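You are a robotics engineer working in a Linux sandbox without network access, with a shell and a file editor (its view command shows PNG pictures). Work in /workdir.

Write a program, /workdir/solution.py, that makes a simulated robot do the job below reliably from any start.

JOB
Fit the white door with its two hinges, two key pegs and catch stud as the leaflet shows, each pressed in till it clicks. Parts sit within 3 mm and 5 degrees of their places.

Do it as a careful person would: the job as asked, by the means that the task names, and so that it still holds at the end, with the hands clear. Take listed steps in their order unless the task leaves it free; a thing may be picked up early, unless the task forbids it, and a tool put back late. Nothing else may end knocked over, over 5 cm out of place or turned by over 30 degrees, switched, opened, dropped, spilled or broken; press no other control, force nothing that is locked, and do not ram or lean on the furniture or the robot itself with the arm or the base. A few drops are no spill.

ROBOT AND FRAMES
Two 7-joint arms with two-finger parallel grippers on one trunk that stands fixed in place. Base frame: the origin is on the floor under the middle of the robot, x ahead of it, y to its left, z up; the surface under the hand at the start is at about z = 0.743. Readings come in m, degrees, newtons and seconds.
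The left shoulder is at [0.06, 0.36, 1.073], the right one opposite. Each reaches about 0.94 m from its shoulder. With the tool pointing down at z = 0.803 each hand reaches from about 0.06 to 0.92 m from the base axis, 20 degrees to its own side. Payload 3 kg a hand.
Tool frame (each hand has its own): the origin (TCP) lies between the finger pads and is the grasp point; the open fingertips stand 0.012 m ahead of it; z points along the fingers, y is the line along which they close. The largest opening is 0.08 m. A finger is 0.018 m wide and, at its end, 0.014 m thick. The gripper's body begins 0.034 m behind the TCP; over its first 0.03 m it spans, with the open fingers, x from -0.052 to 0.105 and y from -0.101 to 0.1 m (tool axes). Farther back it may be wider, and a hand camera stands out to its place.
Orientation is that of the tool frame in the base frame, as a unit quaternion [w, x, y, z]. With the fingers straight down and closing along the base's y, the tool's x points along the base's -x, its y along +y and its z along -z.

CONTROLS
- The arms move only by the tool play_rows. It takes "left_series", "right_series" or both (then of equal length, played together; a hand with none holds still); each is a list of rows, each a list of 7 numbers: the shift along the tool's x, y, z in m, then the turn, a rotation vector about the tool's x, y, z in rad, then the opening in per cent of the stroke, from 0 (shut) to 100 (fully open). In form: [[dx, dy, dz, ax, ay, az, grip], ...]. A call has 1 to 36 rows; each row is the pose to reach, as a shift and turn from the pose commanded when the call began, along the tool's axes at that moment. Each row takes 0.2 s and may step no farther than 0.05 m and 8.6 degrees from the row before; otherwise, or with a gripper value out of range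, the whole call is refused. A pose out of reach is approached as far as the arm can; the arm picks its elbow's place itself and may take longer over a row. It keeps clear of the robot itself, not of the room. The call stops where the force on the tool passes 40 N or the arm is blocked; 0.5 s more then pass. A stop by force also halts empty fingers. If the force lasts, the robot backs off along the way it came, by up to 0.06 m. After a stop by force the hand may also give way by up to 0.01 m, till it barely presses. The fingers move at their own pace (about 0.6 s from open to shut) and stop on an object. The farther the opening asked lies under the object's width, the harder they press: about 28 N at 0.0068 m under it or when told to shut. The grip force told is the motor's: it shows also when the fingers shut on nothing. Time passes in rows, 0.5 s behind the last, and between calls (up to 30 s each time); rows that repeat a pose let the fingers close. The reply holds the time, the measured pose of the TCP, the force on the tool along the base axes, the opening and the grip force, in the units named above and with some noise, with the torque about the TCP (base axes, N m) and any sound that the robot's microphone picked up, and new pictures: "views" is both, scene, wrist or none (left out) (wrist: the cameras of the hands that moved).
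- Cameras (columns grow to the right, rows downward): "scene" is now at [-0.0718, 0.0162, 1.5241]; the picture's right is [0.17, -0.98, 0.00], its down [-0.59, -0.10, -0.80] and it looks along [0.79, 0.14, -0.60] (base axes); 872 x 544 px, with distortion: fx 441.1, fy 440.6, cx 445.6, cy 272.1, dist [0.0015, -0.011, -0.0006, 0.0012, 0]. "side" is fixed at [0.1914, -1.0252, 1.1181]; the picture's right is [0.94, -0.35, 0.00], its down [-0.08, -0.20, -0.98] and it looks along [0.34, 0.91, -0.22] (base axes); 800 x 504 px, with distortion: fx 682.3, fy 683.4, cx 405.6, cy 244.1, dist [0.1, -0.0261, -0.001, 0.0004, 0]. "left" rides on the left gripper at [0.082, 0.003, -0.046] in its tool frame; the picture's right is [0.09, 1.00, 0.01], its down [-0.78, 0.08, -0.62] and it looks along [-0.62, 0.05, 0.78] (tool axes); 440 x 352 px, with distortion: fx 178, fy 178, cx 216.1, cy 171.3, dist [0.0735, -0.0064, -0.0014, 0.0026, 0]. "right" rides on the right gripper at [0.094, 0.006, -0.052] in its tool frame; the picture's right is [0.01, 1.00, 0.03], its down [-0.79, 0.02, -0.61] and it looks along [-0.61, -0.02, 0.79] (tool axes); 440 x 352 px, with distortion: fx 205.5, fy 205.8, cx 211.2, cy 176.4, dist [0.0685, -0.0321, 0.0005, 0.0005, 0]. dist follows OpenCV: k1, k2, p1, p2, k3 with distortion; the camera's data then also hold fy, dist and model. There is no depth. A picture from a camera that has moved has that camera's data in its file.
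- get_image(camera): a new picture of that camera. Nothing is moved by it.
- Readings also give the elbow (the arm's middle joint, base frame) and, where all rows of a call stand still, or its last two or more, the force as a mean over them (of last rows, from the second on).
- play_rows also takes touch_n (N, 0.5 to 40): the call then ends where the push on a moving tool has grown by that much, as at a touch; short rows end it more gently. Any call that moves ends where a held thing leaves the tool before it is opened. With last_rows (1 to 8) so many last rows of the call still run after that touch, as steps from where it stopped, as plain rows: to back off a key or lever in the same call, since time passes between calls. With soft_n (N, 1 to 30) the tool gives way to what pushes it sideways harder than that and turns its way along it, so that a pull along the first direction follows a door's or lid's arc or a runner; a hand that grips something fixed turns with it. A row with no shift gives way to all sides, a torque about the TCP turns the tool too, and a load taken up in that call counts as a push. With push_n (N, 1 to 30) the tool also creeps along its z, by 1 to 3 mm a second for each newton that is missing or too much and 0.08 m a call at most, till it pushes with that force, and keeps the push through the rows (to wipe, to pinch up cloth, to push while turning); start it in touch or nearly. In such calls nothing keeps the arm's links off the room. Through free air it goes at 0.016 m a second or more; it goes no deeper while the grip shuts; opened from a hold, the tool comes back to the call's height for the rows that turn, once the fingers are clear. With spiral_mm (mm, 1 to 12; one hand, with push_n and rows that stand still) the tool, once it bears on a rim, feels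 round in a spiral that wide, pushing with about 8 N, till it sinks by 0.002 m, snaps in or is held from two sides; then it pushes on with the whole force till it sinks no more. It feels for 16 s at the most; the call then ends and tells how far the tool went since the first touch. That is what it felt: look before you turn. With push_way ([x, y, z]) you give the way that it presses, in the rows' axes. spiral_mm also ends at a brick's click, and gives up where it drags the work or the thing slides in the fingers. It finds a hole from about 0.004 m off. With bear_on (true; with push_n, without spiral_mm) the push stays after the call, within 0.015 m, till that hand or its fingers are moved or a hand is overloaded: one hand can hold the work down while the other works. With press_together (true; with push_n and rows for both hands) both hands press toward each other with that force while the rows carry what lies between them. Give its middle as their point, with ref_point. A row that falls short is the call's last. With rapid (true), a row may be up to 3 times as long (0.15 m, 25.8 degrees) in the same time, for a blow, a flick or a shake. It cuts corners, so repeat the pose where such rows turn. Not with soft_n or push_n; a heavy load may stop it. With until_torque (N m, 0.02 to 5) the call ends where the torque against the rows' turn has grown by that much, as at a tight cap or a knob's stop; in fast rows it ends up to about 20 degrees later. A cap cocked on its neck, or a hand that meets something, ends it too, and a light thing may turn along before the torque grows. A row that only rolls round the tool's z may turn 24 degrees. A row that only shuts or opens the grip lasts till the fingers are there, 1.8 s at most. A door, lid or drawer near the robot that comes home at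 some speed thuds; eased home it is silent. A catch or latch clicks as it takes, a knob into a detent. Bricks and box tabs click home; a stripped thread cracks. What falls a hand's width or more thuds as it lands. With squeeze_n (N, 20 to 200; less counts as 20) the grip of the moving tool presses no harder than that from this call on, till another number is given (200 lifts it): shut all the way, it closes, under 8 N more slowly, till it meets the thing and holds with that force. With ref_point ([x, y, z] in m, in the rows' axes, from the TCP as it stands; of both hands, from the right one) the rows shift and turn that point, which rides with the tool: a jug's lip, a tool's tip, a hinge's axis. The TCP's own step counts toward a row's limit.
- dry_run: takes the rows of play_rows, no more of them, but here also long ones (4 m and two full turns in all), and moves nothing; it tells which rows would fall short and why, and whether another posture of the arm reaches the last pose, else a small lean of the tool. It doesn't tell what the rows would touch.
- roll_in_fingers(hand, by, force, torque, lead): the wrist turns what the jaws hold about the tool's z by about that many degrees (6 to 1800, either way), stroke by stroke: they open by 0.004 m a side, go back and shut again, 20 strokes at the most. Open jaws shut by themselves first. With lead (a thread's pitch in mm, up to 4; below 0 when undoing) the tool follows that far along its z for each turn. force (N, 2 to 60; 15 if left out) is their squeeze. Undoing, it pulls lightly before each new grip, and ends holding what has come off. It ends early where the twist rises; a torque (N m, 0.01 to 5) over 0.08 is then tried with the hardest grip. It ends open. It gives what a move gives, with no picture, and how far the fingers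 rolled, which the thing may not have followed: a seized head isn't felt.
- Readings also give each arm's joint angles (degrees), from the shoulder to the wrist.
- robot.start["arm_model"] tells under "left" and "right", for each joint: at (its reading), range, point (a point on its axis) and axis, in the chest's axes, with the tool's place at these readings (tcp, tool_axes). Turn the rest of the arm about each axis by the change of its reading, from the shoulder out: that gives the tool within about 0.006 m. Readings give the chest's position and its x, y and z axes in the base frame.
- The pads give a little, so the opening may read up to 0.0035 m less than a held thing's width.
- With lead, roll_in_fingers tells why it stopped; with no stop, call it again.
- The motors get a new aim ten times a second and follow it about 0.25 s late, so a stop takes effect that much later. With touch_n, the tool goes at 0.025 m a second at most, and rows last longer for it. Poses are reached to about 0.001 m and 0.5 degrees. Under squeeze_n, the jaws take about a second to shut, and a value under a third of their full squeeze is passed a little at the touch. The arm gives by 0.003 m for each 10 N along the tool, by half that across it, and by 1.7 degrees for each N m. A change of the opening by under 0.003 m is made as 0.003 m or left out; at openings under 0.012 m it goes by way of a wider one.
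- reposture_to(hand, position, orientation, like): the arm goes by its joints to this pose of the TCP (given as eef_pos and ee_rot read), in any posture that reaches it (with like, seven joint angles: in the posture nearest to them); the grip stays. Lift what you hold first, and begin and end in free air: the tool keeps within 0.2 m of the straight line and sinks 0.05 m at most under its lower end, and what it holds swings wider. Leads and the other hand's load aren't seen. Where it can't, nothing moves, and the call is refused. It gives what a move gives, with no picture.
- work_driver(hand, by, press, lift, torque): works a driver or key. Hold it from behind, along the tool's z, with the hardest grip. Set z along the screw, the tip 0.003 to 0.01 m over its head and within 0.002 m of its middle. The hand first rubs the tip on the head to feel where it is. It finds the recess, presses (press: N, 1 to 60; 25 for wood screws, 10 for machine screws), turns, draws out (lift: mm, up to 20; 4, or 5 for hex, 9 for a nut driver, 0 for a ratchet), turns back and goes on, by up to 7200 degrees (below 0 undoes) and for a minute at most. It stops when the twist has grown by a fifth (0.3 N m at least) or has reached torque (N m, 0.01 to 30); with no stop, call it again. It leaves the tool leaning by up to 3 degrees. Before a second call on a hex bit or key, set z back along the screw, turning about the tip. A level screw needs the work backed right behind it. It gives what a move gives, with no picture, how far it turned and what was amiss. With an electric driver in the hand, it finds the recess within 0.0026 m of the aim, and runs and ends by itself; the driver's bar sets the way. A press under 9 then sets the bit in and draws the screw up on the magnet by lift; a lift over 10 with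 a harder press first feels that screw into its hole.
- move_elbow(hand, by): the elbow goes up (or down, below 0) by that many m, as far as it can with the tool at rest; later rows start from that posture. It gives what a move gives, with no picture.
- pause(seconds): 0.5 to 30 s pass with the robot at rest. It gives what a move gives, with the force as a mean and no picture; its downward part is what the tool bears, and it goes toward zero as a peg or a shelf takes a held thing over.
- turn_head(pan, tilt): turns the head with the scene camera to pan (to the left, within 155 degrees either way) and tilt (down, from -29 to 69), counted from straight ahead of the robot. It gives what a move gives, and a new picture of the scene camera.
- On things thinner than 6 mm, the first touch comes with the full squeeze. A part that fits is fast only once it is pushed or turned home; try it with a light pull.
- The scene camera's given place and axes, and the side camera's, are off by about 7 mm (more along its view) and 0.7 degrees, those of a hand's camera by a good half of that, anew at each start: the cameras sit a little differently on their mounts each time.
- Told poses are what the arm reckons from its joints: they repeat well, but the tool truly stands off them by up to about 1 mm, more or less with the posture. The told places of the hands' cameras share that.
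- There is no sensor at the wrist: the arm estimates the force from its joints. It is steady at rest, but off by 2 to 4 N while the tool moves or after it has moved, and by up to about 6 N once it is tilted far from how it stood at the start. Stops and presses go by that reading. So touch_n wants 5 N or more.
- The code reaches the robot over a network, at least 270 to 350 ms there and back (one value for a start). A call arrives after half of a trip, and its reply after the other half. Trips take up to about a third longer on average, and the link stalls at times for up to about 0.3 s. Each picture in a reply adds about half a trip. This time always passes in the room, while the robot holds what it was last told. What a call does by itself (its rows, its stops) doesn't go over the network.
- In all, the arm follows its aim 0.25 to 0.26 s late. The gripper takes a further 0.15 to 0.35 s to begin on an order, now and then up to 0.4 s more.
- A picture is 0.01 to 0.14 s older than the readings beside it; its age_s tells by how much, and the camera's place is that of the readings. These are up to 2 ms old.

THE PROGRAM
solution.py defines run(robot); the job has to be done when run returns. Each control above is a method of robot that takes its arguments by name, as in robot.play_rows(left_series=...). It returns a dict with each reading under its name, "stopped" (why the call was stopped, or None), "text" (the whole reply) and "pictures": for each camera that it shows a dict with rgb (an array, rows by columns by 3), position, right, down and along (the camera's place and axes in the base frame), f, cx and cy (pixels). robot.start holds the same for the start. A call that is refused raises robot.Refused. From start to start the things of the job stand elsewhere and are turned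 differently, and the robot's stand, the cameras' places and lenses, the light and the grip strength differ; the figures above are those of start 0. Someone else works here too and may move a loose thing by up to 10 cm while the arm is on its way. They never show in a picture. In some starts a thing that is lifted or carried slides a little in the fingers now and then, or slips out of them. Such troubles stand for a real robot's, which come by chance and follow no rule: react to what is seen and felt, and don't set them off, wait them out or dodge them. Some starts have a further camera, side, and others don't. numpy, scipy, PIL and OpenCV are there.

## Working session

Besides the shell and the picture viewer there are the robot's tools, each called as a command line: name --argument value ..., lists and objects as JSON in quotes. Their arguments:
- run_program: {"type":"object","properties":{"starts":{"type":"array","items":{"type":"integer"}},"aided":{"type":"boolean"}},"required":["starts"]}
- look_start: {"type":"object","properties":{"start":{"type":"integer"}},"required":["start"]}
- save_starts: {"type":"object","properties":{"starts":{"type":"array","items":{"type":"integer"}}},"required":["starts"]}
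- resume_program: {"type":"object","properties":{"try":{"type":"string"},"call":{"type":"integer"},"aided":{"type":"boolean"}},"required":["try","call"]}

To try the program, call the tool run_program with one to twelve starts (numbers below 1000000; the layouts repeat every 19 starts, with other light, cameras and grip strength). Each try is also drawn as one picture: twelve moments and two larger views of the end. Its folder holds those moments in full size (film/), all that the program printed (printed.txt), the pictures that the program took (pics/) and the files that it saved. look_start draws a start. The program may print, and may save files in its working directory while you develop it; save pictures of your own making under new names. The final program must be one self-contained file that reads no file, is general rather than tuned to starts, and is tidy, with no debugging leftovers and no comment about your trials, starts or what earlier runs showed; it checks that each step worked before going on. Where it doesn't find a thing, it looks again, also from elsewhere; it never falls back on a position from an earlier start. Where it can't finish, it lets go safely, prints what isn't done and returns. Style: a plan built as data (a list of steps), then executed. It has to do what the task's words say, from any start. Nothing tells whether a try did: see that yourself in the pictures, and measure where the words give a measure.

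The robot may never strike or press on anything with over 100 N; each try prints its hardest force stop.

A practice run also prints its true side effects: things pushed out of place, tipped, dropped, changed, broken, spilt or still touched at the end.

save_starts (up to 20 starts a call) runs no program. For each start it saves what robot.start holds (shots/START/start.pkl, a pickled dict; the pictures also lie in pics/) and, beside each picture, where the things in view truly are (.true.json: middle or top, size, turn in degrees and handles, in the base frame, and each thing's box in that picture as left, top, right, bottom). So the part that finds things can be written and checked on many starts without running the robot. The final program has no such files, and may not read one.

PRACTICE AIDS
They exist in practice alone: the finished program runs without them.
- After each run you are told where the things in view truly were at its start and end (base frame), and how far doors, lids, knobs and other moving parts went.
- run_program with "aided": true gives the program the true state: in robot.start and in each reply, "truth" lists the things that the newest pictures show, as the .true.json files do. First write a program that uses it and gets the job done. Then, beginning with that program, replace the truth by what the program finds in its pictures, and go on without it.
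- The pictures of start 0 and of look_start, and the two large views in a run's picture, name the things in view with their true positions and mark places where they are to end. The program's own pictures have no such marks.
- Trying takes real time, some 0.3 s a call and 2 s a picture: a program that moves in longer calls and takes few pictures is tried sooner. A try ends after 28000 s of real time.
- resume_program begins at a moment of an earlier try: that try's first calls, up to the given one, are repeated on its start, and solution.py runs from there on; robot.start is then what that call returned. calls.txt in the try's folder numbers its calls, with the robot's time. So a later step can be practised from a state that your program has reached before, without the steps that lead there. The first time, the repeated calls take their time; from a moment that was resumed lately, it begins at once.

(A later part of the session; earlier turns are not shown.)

View /workdir/pics/a.png

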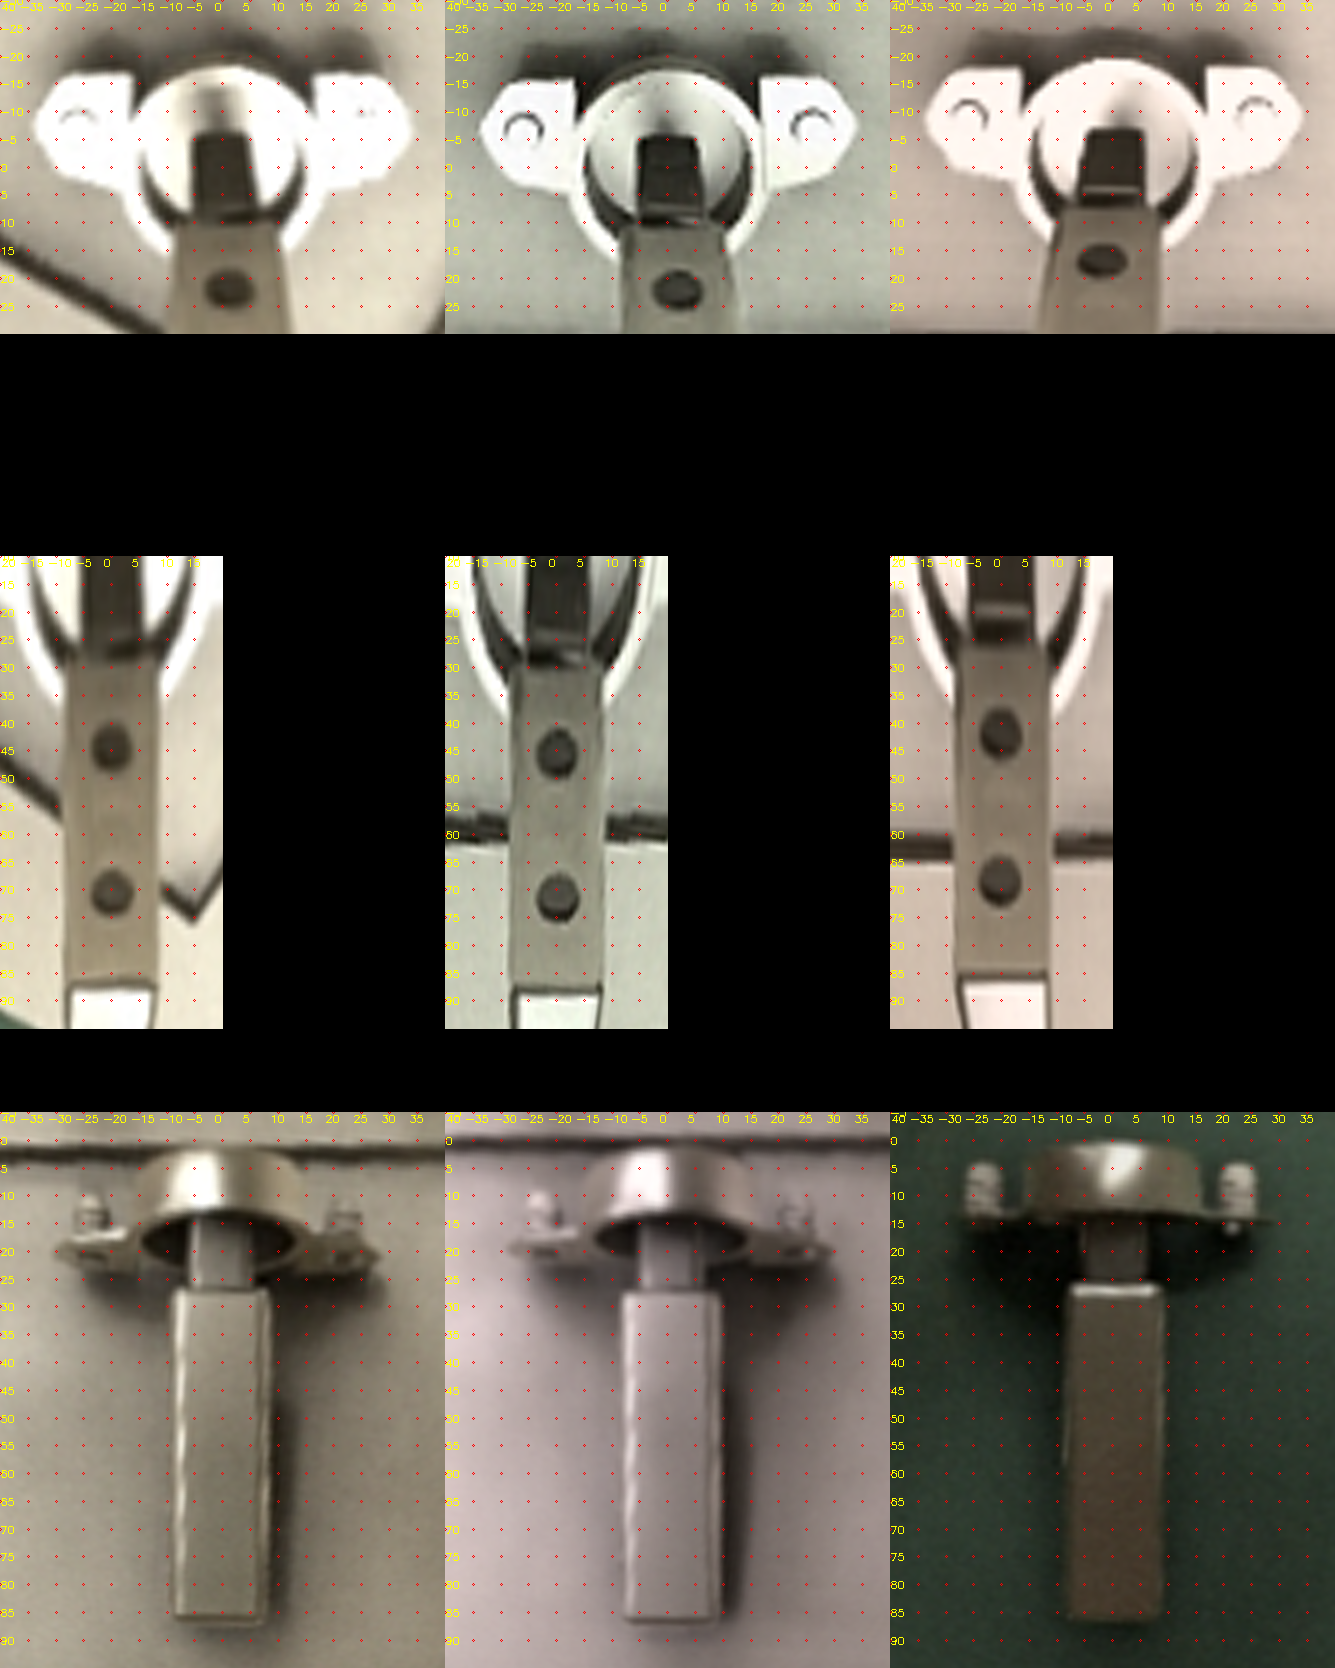

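```bash
cd /workdir && wc -l src/*.py dev/*.py && cat src/a_base.py src/b_kit.py src/c_arm.py
```

```text
   130 src/a_base.py
   109 src/b_kit.py
   354 src/c_arm.py
   175 src/d_view.py
   230 src/e_find.py
   118 src/f_cell.py
   179 src/g_grips.py
   240 src/h_skills.py
    40 src/i_main.py
  1632 dev/core.py
    57 dev/dbg.py
     6 dev/ed.py
    26 dev/ex1.py
    28 dev/ex2.py
    44 dev/ex3.py
    65 dev/ex4.py
    61 dev/ex5.py
    48 dev/lib0.py
    50 dev/logs.py
    18 dev/maps.py
    12 dev/mklay.py
    17 dev/mkres.py
    21 dev/mont.py
    26 dev/off.py
    14 dev/show.py
    30 dev/sv.py
    16 dev/t1.py
     8 dev/t2.py
     8 dev/t3.py
     8 dev/t4.py
     7 dev/t5.py
    15 dev/t6.py
    26 dev/t_find.py
    29 dev/util.py
    21 dev/why.py
  3868 total
"""Fits a key cupboard door with its catch stud, two key pegs and two cup hinges.

All work is reckoned in the bench frame, which is measured anew from the door's holes:
its origin is on the table under the door's middle, x points to the hinge side, z up.
A part's own frame has z along its axis, from the end that goes into the door.
"""
import itertools
import re
from dataclasses import dataclass, replace

import cv2
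import numpy as np
from scipy import ndimage
from scipy.optimize import least_squares
from scipy.spatial.transform import Rotation

MM = 0.001
X, Y, Z = np.eye(3)


class Trouble(Exception):
    """A step did not go as planned."""


# ---------------------------------------------------------------- geometry

def shift(x=0.0, y=0.0, z=0.0):
    pose = np.eye(4)
    pose[:3, 3] = x, y, z
    return pose


def turn(axis, degrees):
    pose = np.eye(4)
    pose[:3, :3] = cv2.Rodrigues(np.asarray(axis, float) * np.radians(degrees))[0]
    return pose


def nudge(six):
    """The pose made of a shift in mm and a rotation vector in degrees."""
    pose = turn(six[3:], 1.0)
    pose[:3, 3] = np.asarray(six[:3]) * MM
    return pose


def inverse(pose):
    return np.linalg.inv(pose)


def apply(pose, points):
    """Points (n, 3) carried by one pose, or by each pose of a stack."""
    points = np.asarray(points, float)
    if pose.ndim == 2:
        return points @ pose[:3, :3].T + pose[:3, 3]
    return points @ pose[:, :3, :3].transpose(0, 2, 1) + pose[:, None, :3, 3]


def rotvec(pose):
    return Rotation.from_matrix(pose[..., :3, :3]).as_rotvec()


def length(vectors):
    return np.linalg.norm(vectors, axis=-1)


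def heading(vector):
    return np.degrees(np.arctan2(vector[1], vector[0]))


def angle_between(a, b):
    return np.degrees(np.arccos(np.clip(np.dot(a, b) / (length(a) * length(b)), -1, 1)))


def gap(a, b):
    """Distance in m and angle in degrees between two poses."""
    return length(a[:3, 3] - b[:3, 3]), np.degrees(length(rotvec(inverse(a) @ b)))


@dataclass
class Box:
    pose: np.ndarray
    half: np.ndarray

    @staticmethod
    def spanning(xs, ys, zs):
        """The box between the given bounds in mm."""
        bounds = np.array([xs, ys, zs], float) * MM
        return Box(shift(*bounds.mean(1)), np.ptp(bounds, axis=1) / 2)

    def moved(self, pose):
        return Box(pose @ self.pose, self.half)

    def grown(self, by):
        return Box(self.pose, self.half + by)

    def corners(self):
        return apply(self.pose, np.array(list(itertools.product((-1, 1), repeat=3))) * self.half)

    def skin(self, spacing):
        """Points that cover the box's surface."""
        ticks = [np.linspace(-1, 1, int(np.ceil(2 * h / spacing)) + 1) for h in self.half]
        grid = np.array(list(itertools.product(*ticks)))
        return apply(self.pose, grid[np.abs(grid).max(1) == 1] * self.half)

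    def distance(self, points):
        out = np.abs((points - self.pose[:3, 3]) @ self.pose[:3, :3]) - self.half
        deepest = np.maximum(np.maximum(out[..., 0], out[..., 1]), out[..., 2])
        out = np.maximum(out, 0)
        return np.sqrt(np.einsum('...i,...i', out, out)) + np.minimum(deepest, 0)

    def hides(self, eye, points):
        """Which of the points lie in or behind the box as seen from the eye."""
        start = (eye - self.pose[:3, 3]) @ self.pose[:3, :3]
        way = (points - eye) @ self.pose[:3, :3] + 1e-12
        a, b = (-self.half - start) / way, (self.half - start) / way
        enters, leaves = np.minimum(a, b).max(-1), np.maximum(a, b).min(-1)
        return (enters < leaves) & (enters < 1) & (leaves > 0)


def clearance(points, boxes, radii=0.0, cap=0.05):
    """For each set of spheres (sets, n, 3), its least distance from the boxes, up to the cap."""
    least = np.full(len(points), cap)
    middle = points.mean(1)
    reach = (length(points - middle[:, None]) + radii).max(1)
    for box in boxes:
        near = np.flatnonzero(box.distance(middle) - reach < least)
        if len(near):
            least[near] = np.minimum(least[near], (box.distance(points[near]) - radii).min(1))
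    return least


# ---------------------------------------------------------------- the door, its bench and the fittings

DOOR_TOP = 18 * MM
PANEL_TOP = 12 * MM
STUD_HOLE = (-102, 0, 7)
PEG_HOLES = [(35, 0, 10), (-35, 0, 10)]
CUP_HOLES = [(102.5, -130, 35), (102.5, 130, 35)]
DOWEL_HOLES = [(x - 8, y + side, 8) for x, y, _ in CUP_HOLES for side in (-26, 26)]
HOLES = np.array([STUD_HOLE, *PEG_HOLES, *CUP_HOLES, *DOWEL_HOLES]) * MM

TABLE_HEIGHT = 0.743
TABLE_FRONT = -0.2
TABLE = Box.spanning((-205, 600), (-1500, 520), (-60, 0))
WORK_AREA = Box.spanning((-205, 300), (-500, 500), (0, 40))
DOOR = Box.spanning((-125, 125), (-200, 200), (0, 18))
PANELS = Box.spanning((-125, 125), (-200, 200), (0, PANEL_TOP / MM))
RAILS = ([Box.spanning(xs, (-200, 200), (0, 18)) for xs in ((-125, -75), (75, 125))]
         + [Box.spanning((-125, 125), ys, (0, 18)) for ys in ((-200, -150), (-28, 28), (150, 200))])
JIG = ([Box.spanning((86 * a, 141 * a), (161 * b, 216 * b), (0, 11.5)) for a in (-1, 1) for b in (-1, 1)]
       + [Box.spanning((-75, 75), (-312, -268), (0, 18))])
ROOM = [Box.spanning((-1500, 900), (490, 900), (-700, 1500)),
        Box.spanning((420, 900), (-1500, 900), (-700, 1500)),
        Box.spanning((-150, 600), (-1500, -640), (0, 200)),
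        Box.spanning((120, 600), (-1500, -560), (0, 320))]

LEAFLET_LEAN = 27
LEAFLET = Box.spanning((0, 150), (-210, 210), (0, 297)).moved(turn(Y, LEAFLET_LEAN))


def turned_pieces(profile, x=0.0, y=0.0):
    """The convex pieces of a round body with the given (height, diameter) profile in mm."""
    angles = np.linspace(0, 2 * np.pi, 20, endpoint=False)
    rings = [np.stack([x + d / 2 * np.cos(angles), y + d / 2 * np.sin(angles), z + 0 * angles], 1) * MM
             for z, d in profile]
    return [np.vstack(pair) for pair in zip(rings, rings[1:]) if pair[0][0, 2] != pair[1][0, 2]]


@dataclass(eq=False)
class Kind:
    """A kind of fitting. Its rests are the poses in which it can stay on a level top, the usual one first."""
    name: str
    pieces: list
    rests: list
    tall: float
    sunk: float
    creased: bool = False

    def __post_init__(self):
        self.points = np.vstack(self.pieces)
        self.middle = np.array([0, 0, self.tall / 2])
        self.boxes = [Box(shift(*(p.min(0) + p.max(0)) / 2), np.ptp(p, axis=0) / 2) for p in self.pieces]
        centred = [rest @ shift(*-self.middle) for rest in self.rests]
        self.rests = [shift(z=-apply(rest, self.points)[:, 2].min()) @ rest for rest in centred]

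    def resting(self, x, y, yaw, rest=0):
        return shift(x, y, floor_at(x, y)) @ turn(Z, yaw) @ self.rests[rest]

    def seat(self, hole):
        return shift(hole[0] * MM, hole[1] * MM, DOOR_TOP - self.sunk)


def floor_at(x, y):
    """Height of what lies under that place."""
    tops = [box.pose[2, 3] + box.half[2] for box in (PANELS, *RAILS, *JIG)
            if box.distance(np.array([x, y, MM])) < 0]
    return max(tops, default=0.0)


STUD = Kind('catch stud',
            turned_pieces([(0, 3.7), (2, 6.7), (11, 6.7), (11, 16), (22.5, 16), (22.5, 6.5), (27, 6.5),
                           (30, 10.5), (37, 3)]),
            [turn(Y, -90)], 37 * MM, 11 * MM)
PEG = Kind('key peg',
           turned_pieces([(0, 6), (2.5, 9.7), (12, 9.7), (12, 18), (15, 18), (21, 13), (41, 13), (46, 21),
                          (49.5, 21), (53, 13)]),
           [turn(Y, -87.3), turn(Y, 180)], 53 * MM, 12 * MM)
HINGE = Kind('cup hinge',
             [Box.spanning((0.5, 15.5), (-8.5, 8.5), (26, 87)).corners(),
              Box.spanning((3, 13), (-6, 6), (13, 26)).corners(),
              np.vstack([p for y in (-26, 26) for p in turned_pieces([(11.5, 16), (13, 16)], -8, y)]),
              *turned_pieces([(0, 31), (2, 34), (13, 34)]),
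              *[np.vstack(turned_pieces([(2.5, 5), (4.5, 7.5), (11.5, 7.5)], -8, y)) for y in (-26, 26)]],
             [turn(Y, -102), np.eye(4), turn(Z, 180) @ turn(Y, 91)], 87 * MM, 11.5 * MM, creased=True)
COUNTS = {STUD: 1, PEG: 2, HINGE: 2}


@dataclass(eq=False)
class Part:
    kind: Kind
    pose: np.ndarray
    rest: int = 0
    score: float = 0.0

    @property
    def middle(self):
        return apply(self.pose, self.kind.middle)

    def boxes(self):
        return [box.moved(self.pose) for box in self.kind.boxes]

    def skin(self):
        return np.vstack([box.skin(0.01) for box in self.boxes()])


def strayed(part, other):
    """How far apart the ends of two placings of a part are."""
    ends = [[0, 0, 0], [0, 0, part.kind.tall]] + [[0, 0.03, 0]] * (part.kind is HINGE)
    return length(apply(part.pose, ends) - apply(other.pose, ends)).max()

# ---------------------------------------------------------------- the arms

STROKE = 0.08
FINGERTIP = 12 * MM
PAD_MIDDLE = 3 * MM
FLOOR_GAP = 1.3 * MM
SNUG = 0.4 * MM
HOVER = 0.045
TOUCH = 7
HAND_BODY = [Box.spanning((-21, 21), (-102, 102), (-50, -34)),
             Box.spanning((-31, 31), (-104, 104), (-145, -50)),
             Box.spanning((-52, -25), (-17, 17), (-85, -47))]
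HAND_CAMERA = [Box.spanning((-12, 12), (-13, 13), (-12, 12)).moved(shift(0.0935, 0, -0.0675) @ turn(Y, -35)),
               Box.spanning((0, 60), (-6, 6), (-5, 5)).moved(shift(0.03, 0, -0.095) @ turn(Y, -22))]
HAND_SKIN = np.vstack([box.skin(0.016) for box in HAND_BODY + HAND_CAMERA])
HAND_SKIN = HAND_SKIN[np.min([box.distance(HAND_SKIN) for box in HAND_BODY], axis=0) > -MM]
DOWN = np.diag([-1.0, 1.0, -1.0, 1.0])
EASY_POSTURE = (15.0, 30.0, 0.0, 100.0, 0.0, 50.0, -45.0)
SWIVELS = (0.0, -30.0, 30.0, -60.0, 60.0)


def finger_boxes(opening):
    inner = opening / MM / 2
    return [box for s in (-1, 1) for box in (
        Box.spanning((-9, 9), (s * inner, s * (inner + 14)), (-7, 12)),
        Box.spanning((-10.5, 10.5), (s * (inner + 4), s * (inner + 20)), (-17, -7)),
        Box.spanning((-10.5, 10.5), (s * (inner + 2), s * (inner + 27)), (-34, -17)))]


FINGER_SKINS = [np.vstack([box.skin(0.011 if k else 0.005) for k, box in enumerate(finger)])
                for finger in (finger_boxes(0)[:3], finger_boxes(0)[3:])]


def attitude(yaw, tilt=0.0, lean=0.0):
    """Fingers down, turned by yaw; tilt swings them away from the camera, lean sideways."""
    return turn(Z, yaw) @ turn(X, lean) @ turn(Y, -tilt) @ DOWN


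def from_above(pose):
    return [shift(z=HOVER) @ pose, pose]


@dataclass(eq=False)
class Reach:
    """Tool poses to go through: freely to the first, then in straight lines, with the fingers so far open."""
    cost: float
    way: list
    opening: float
    note: object = None
    posture: np.ndarray = None


class Arm:
    """One arm: its kinematics, what it may bump into, and its moves, in the bench frame."""

    def __init__(self, cell, name):
        self.cell, self.name = cell, name
        start = cell.robot.start
        model = start['arm_model'][name]
        self.at, self.limits = np.array(model['at']), np.array(model['range']).T
        self.points, self.axes = np.array(model['point']), np.array(model['axis'])
        self.axes /= length(self.axes)[:, None]
        self.spin = np.array([np.cross(np.eye(3), axis) for axis in self.axes])
        self.chest = shift(*start['chest position'])
        self.chest[:3, :3] = np.transpose(start['chest axes'])
        self.tool = shift(*model['tcp'])
        self.tool[:3, :3] = Rotation.from_matrix(np.transpose(model['tool_axes'])).as_matrix()
        self.side = 1 if name == 'left' else -1
        self.bench = np.eye(4)
        self.lens_fix = np.eye(4)
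        self.opening = STROKE
        self.load = None
        self.white = None
        picture = start['pictures'].get(name) or cell.robot.get_image(camera=name)['pictures'][name]
        self.told_lens = inverse(self.pose) @ told_camera(picture)
        self.home = self.joints

    # readings

    def reading(self, key):
        return self.cell.state[f'{self.name}_{key}']

    @property
    def pose(self):
        pose = shift(*self.reading('eef_pos'))
        pose[:3, :3] = Rotation.from_quat(np.roll(self.reading('ee_rot'), -1)).as_matrix()
        return inverse(self.bench) @ pose

    @property
    def joints(self):
        return np.array(self.reading('joint angles'))

    @property
    def force(self):
        return self.bench[:3, :3].T @ self.reading('ft_force')

    @property
    def lens(self):
        return self.told_lens @ self.lens_fix

    @property
    def other(self):
        return self.cell.arms['right' if self.name == 'left' else 'left']

    @property
    def shoulder(self):
        return apply(inverse(self.bench) @ self.chest, self.points[0])

    # kinematics

    def chain(self, joints):
        """For each posture the tool's pose, and a point and the axis of each joint."""
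        angles = np.radians(np.atleast_2d(joints) - self.at)[..., None, None]
        turns = np.eye(3) + np.sin(angles) * self.spin + (1 - np.cos(angles)) * (self.spin @ self.spin)
        root = inverse(self.bench) @ self.chest
        count = len(angles)
        rotation, offset = np.tile(root[:3, :3], (count, 1, 1)), np.tile(root[:3, 3], (count, 1))
        points, axes = np.empty((2, count, 7, 3))
        for j in range(7):
            points[:, j], axes[:, j] = rotation @ self.points[j] + offset, rotation @ self.axes[j]
            rotation = rotation @ turns[:, j]
            offset = points[:, j] - rotation @ self.points[j]
        poses = np.tile(np.eye(4), (count, 1, 1))
        poses[:, :3, :3], poses[:, :3, 3] = rotation, offset
        return poses @ self.tool, points, axes

    def solve(self, goals, joints, rounds=12, swivel=None):
        """Postures for the goals and how far they keep from the joints' ends (below 0: no solution)."""
        joints = np.array(joints, float)
        low, high = self.limits[0] + 4, self.limits[1] - 4
        low[3] = 29
        for k in range(rounds + 1):
            poses, points, axes = self.chain(joints)
            miss = np.hstack([goals[:, :3, 3] - poses[:, :3, 3], 0.3 * rotvec(
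                goals[:, :3, :3] @ poses[:, :3, :3].transpose(0, 2, 1))])
            if k == rounds:
                break
            miss *= np.minimum(1, 0.15 / (length(miss) + 1e-9))[:, None]
            rates = np.concatenate([np.cross(axes, poses[:, None, :3, 3] - points), 0.3 * axes], 2)
            pull = np.zeros_like(joints)
            if swivel is not None and k < rounds - 4:
                pull[:, 2] = np.clip(0.5 * np.radians(swivel - joints[:, 2]), -0.3, 0.3)
                miss -= np.einsum('njk,nj->nk', rates, pull)
            gram = rates.transpose(0, 2, 1) @ rates + 2e-4 * np.eye(6)
            step = pull + (rates @ np.linalg.solve(gram, miss[..., None]))[..., 0]
            joints += np.degrees(step * np.minimum(1, 0.6 / (np.abs(step).max(1) + 1e-9))[:, None])
            if swivel is not None:
                middle = self.limits[:, 6].mean()
                joints[:, 6] = (joints[:, 6] - middle + 180) % 360 + middle - 180
            joints[:, :6] = np.clip(joints[:, :6], low[:6], high[:6])
        room = np.minimum(joints - low, high - joints).min(1)
        return joints, np.where(length(miss) < MM, room - 1, -1)

    # collisions

    def links(self, joints):
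        """Spheres that cover the arm's links: centres (n, k, 3) and radii."""
        poses, p, a = self.chain(joints)
        back = -poses[:, :3, 2]
        inward = -self.side * a[:, 5]
        bend = p[:, 5] + self.side * 0.384 * a[:, 4]
        spheres = [(p[:, 1] + s * (p[:, 2] - p[:, 1]), 0.07) for s in (0.4, 0.6, 0.8)]
        spheres += [(p[:, 3] + s * a[:, 3], 0.068) for s in (-0.055, 0, 0.055)]
        spheres += [(bend + s * (p[:, 5] - bend), 0.065) for s in (0.2, 0.4)]
        spheres += [(bend + s * (p[:, 5] - bend) + out * inward, 0.052)
                    for s, out in ((0.55, 0.05), (0.7, 0.075), (0.85, 0.08), (1, 0.08), (1, 0.03), (1, -0.005))]
        spheres += [(poses[:, :3, 3] + s * back, 0.052) for s in (0.14, 0.19, 0.245)]
        spheres += [((poses[:, :3, 3] + 0.207 * back + p[:, 5]) / 2, 0.055)]
        return np.stack([c for c, _ in spheres], 1), np.array([r for _, r in spheres]), poses

    def bulk(self, joints):
        """The links' spheres with coarse ones for the hand."""
        centres, radii, poses = self.links(joints)
        hand = [[0, y, -0.075] for y in (-0.07, -0.025, 0.025, 0.07)] + [[0, y, -0.01] for y in (-0.04, 0, 0.04)]
        hand = apply(poses, np.vstack([hand, HAND_CAMERA[0].pose[:3, 3]]))
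        return np.concatenate([centres, hand], 1), np.r_[radii, [0.055] * 4, [0.028] * 4]

    def screens(self, margin):
        return [box.grown(margin).moved(self.pose) for box in HAND_BODY + finger_boxes(self.reading('width'))]

    @staticmethod
    def hand_room(poses, openings, boxes):
        """Clearance of the fingers and of the hand's body at each pose."""
        spread = poses[:, None, :3, 1] * np.reshape(openings, (-1, 1, 1)) / 2
        fingers = [clearance(apply(poses, skin) + side * spread, boxes) for side, skin in zip((-1, 1), FINGER_SKINS)]
        return np.minimum(*fingers), clearance(apply(poses, HAND_SKIN), boxes, cap=0.03)

    def link_room(self, joints, boxes):
        """Clearance of the links from the boxes and of the whole arm from the other one."""
        centres, radii = self.bulk(joints)
        others, other_radii = self.other.bulk(self.other.joints if self.other.load else self.other.home)
        apart = (length(centres[:, :, None] - others[0]) - radii[:, None] - other_radii).min((1, 2))
        return np.minimum(clearance(centres[:, :-8], boxes, radii[:-8]), apart - 0.015)

    def rate(self, reaches, boxes, margin):
        """Those of the reaches that are feasible, each with its best posture and with its awkwardness added."""
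        ways = np.array([reach.way for reach in reaches])
        wrists = ways[..., :3, 3] - 0.207 * ways[..., :3, 2]
        chosen = np.flatnonzero((length(wrists - self.shoulder).max(1) < 0.81) & (wrists[..., 2].min(1) > 0.07))
        if not len(chosen):
            return []
        openings = np.repeat([reaches[k].opening for k in chosen], ways.shape[1])
        fingers, body = (room.reshape(len(chosen), -1).min(1)
                         for room in self.hand_room(ways[chosen].reshape(-1, 4, 4), openings, boxes))
        clear = (fingers >= margin) & (body >= max(margin, 0.004))
        chosen, cramped = chosen[clear], 60 * np.maximum(0, 0.02 - body[clear])
        if not len(chosen):
            return []
        swivels, ways = np.tile(SWIVELS, len(chosen)), np.repeat(ways[chosen], len(SWIVELS), axis=0)
        postures, room = self.solve(ways[:, 0], np.tile(EASY_POSTURE, (len(ways), 1)), 32, swivels)
        joints, free = postures, self.link_room(postures, boxes)
        for k in range(1, ways.shape[1]):
            joints, more = self.solve(ways[:, k], joints, 8)
            room, free = np.minimum(room, more), np.minimum(free, self.link_room(joints, boxes))
        costs = 0.05 * np.maximum(0, 25 - room) + 40 * np.maximum(0, 0.045 - free) + 0.006 * np.abs(swivels)
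        costs = np.where((room < 0) | (free < 0.012), np.inf, costs).reshape(len(chosen), -1) + cramped[:, None]
        return [replace(reaches[k], cost=reaches[k].cost + row.min(), posture=some[row.argmin()])
                for k, row, some in zip(chosen, costs, postures.reshape(len(chosen), -1, 7)) if row.min() < np.inf]

    def feasible(self, reaches, boxes, margin, enough=None):
        """The feasible reaches, the best first; all of them, or so many as are enough."""
        reaches, found = sorted(reaches, key=lambda reach: reach.cost), []
        for first in range(0, len(reaches), 120):
            if len(found) == enough and reaches[first].cost + 0.5 > found[-1].cost:
                break
            found += self.rate(reaches[first:first + 120], boxes, margin)
            found = sorted(found, key=lambda reach: reach.cost)[:enough]
        return found

    def choose(self, reaches, boxes, margin):
        """The best of the reaches from the present posture."""
        found = self.feasible(reaches, boxes, margin, 5)
        if not found:
            raise Trouble(f'the {self.name} hand cannot get there')
        return min(found, key=self.effort)

    def effort(self, reach):
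        return reach.cost + 0.003 * length(reach.posture - self.joints)

    def way_is_free(self, stops, boxes, growth):
        """Whether the joints can go straight from posture to posture, keeping a load near its line.

        Where there is little room at the way's ends, it has to grow by `growth` of the distance from them.
        """
        legs = [np.linspace(a, b, int(np.abs(b - a).max() / 2) + 3) for a, b in zip(stops, stops[1:])]
        joints = np.vstack(legs)
        poses = self.chain(joints)[0]
        track = poses[:, :3, 3]
        gone = np.r_[0, np.cumsum(length(np.diff(track, axis=0)))]

        def enough(room, wanted, growth):
            near_ends = np.minimum(room[0] + growth * gone, room[-1] + growth * (gone[-1] - gone))
            return (room >= np.minimum(wanted, near_ends - 0.003)).all()

        if self.load:
            for leg in np.split(track, np.cumsum([len(leg) for leg in legs])[:-1]):
                if length(leg - np.linspace(leg[0], leg[-1], len(leg))).max() > 0.04:
                    return False
            if not enough(clearance(apply(poses, self.load.skin()), boxes), 0.025, growth):
                return False
        return (enough(self.link_room(joints, boxes), 0.015, 0)
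                and all(enough(room, 0.018, growth) for room in self.hand_room(poses, self.reading('width'), boxes)))

    def route(self, end, boxes):
        """Postures that lead to the given one through free air, as low as may be."""
        start = self.joints
        if self.way_is_free([start, end], boxes, 0.1):
            return [end]
        first, last = self.chain([start, end])[0][:, :3, 3]
        for growth, height, back in itertools.product((0.1, 0), (0, 0.03, 0.06, 0.1, 0.16, 0.26), (0, 0.06, 0.14)):
            for shares in ([0.5], [0.15, 0.5, 0.85], [0, 0.25, 0.5, 0.75, 1]):
                between = start + np.outer(shares, end - start)
                poses = self.chain(between)[0]
                poses[:, :3, 3] = first + np.outer(shares, last - first) + (-back, -0.6 * back * (self.side > 0), height)
                if self.load:
                    poses[:, 0, 3] = np.maximum(poses[:, 0, 3], TABLE_FRONT + 0.08)
                vias, room = self.solve(poses, between, 16)
                if room.min() >= 0 and self.way_is_free([start, *vias, end], boxes, growth):
                    return [*vias, end]
        raise Trouble(f'there is no free way for the {self.name} arm')

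    # moves

    def travel(self, posture):
        """Goes through free air to the posture; the other arm, if it is idle, makes room first."""
        if not self.other.load and posture is not self.home:
            self.other.park()
        for joints in self.route(posture, self.cell.obstacles()):
            pose = self.bench @ self.chain(joints)[0][0]
            self.cell.call('reposture_to', hand=self.name, position=pose[:3, 3].tolist(), like=joints.tolist(),
                           orientation=np.roll(Rotation.from_matrix(pose[:3, :3]).as_quat(), 1).tolist())
            if gap(self.bench @ self.pose, pose)[0] > 0.01:
                raise Trouble(f'the {self.name} arm did not get through: {self.cell.state["stopped"]}')

    def park(self):
        if np.abs(self.joints - self.home).max() > 10:
            self.travel(self.home)

    def move(self, goal=None, opening=None, pace=0.02, wait=0, **options):
        """Goes straight to the goal by at most `pace` a row, then waits for so many rows."""
        if opening is not None:
            self.opening = float(np.clip(opening, 0, STROKE))
        step = np.eye(4) if goal is None else inverse(self.pose) @ goal
        whole = np.r_[step[:3, 3], rotvec(step)]
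        count = min(36 - wait, int(max(length(whole[:3]) / pace, length(whole[3:]) / 0.1)) + 1)
        rows = [[*(whole * min(1, (k + 1) / count)).tolist(), 100 * self.opening / STROKE]
                for k in range(count + wait)]
        return self.cell.call('play_rows', **{f'{self.name}_series': rows}, **options)

    def shut(self, width):
        """Shuts the fingers on a thing of that width, in small steps till they bear on it."""
        steps = [*np.arange(self.opening - 0.0035, width - 0.004, -0.0035), 0, 0, 0]
        self.opening = 0.0
        self.cell.call('play_rows', **{f'{self.name}_series': [[0] * 6 + [100 * s / STROKE] for s in steps]})

    def push(self, force, rows, slant=0.25, **options):
        """Pushes down with that force; the slant makes up for how the arm gives, away from its shoulder."""
        inward = (self.shoulder - self.pose[:3, 3]) * (1, 1, 0)
        way = self.pose[:3, :3].T @ (slant * inward / length(inward) - Z)
        self.move(wait=rows - 1, push_n=force, push_way=(way / length(way)).tolist(), **options)

    def lower(self, goal, early, beyond):
        """Feels its way down to the goal, slowly from `early` above it to `beyond` it; tells whether it touched."""
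        if self.pose[2, 3] > goal[2, 3] + early:
            if self.move(shift(z=early) @ goal, pace=0.004, touch_n=TOUCH)['stopped']:
                return True
        return bool(self.move(shift(z=-beyond) @ goal, pace=MM, touch_n=TOUCH - 1)['stopped'])

    def snap(self, margin=0.0015):
        picture = self.move(wait=1, views='wrist')['pictures'][self.name]
        screens = self.screens(margin) + self.other.screens(0.005) + [box.moved(self.other.pose) for box in HAND_CAMERA]
        return View(picture, inverse(self.bench) @ told_camera(picture) @ self.lens_fix, screens)

    def look(self, target, distance, yaw=0.0, tilt=0.0, offset=10.0):
        """Takes a picture of the target, from as near to the wished attitude as is feasible.

        The target shows `offset` degrees above the picture's middle, away from the fingers.
        """
        reaches = []
        aim = self.lens[:3, :3] @ turn(X, offset)[:3, 2]
        for more, swing, tip, lean in itertools.product((1, 1.2, 1.5), range(-180, 180, 15),
                                                        (-15, 0, 12, 25, 40), (-25, 0, 25)):
            pose = shift(*target) @ attitude(yaw + swing, tilt + tip, lean) @ shift(
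                *-(self.lens[:3, 3] + aim * distance * more))
            cost = abs(swing) / 20 + abs(tip) / 12 + abs(lean) / 15 + 6 * (more - 1)
            reaches.append(Reach(cost, [pose], self.reading('width')))
        eyes = np.array([apply(reach.way[0], self.lens[:3, 3]) for reach in reaches])
        for box in self.cell.obstacles():
            if box.distance(target) > 0.025:
                for k in np.flatnonzero(box.grown(0.008).hides(target, eyes)):
                    reaches[k].cost += 5
        self.travel(self.choose(reaches, self.cell.obstacles(), 0.02).posture)
        return self.snap()
```

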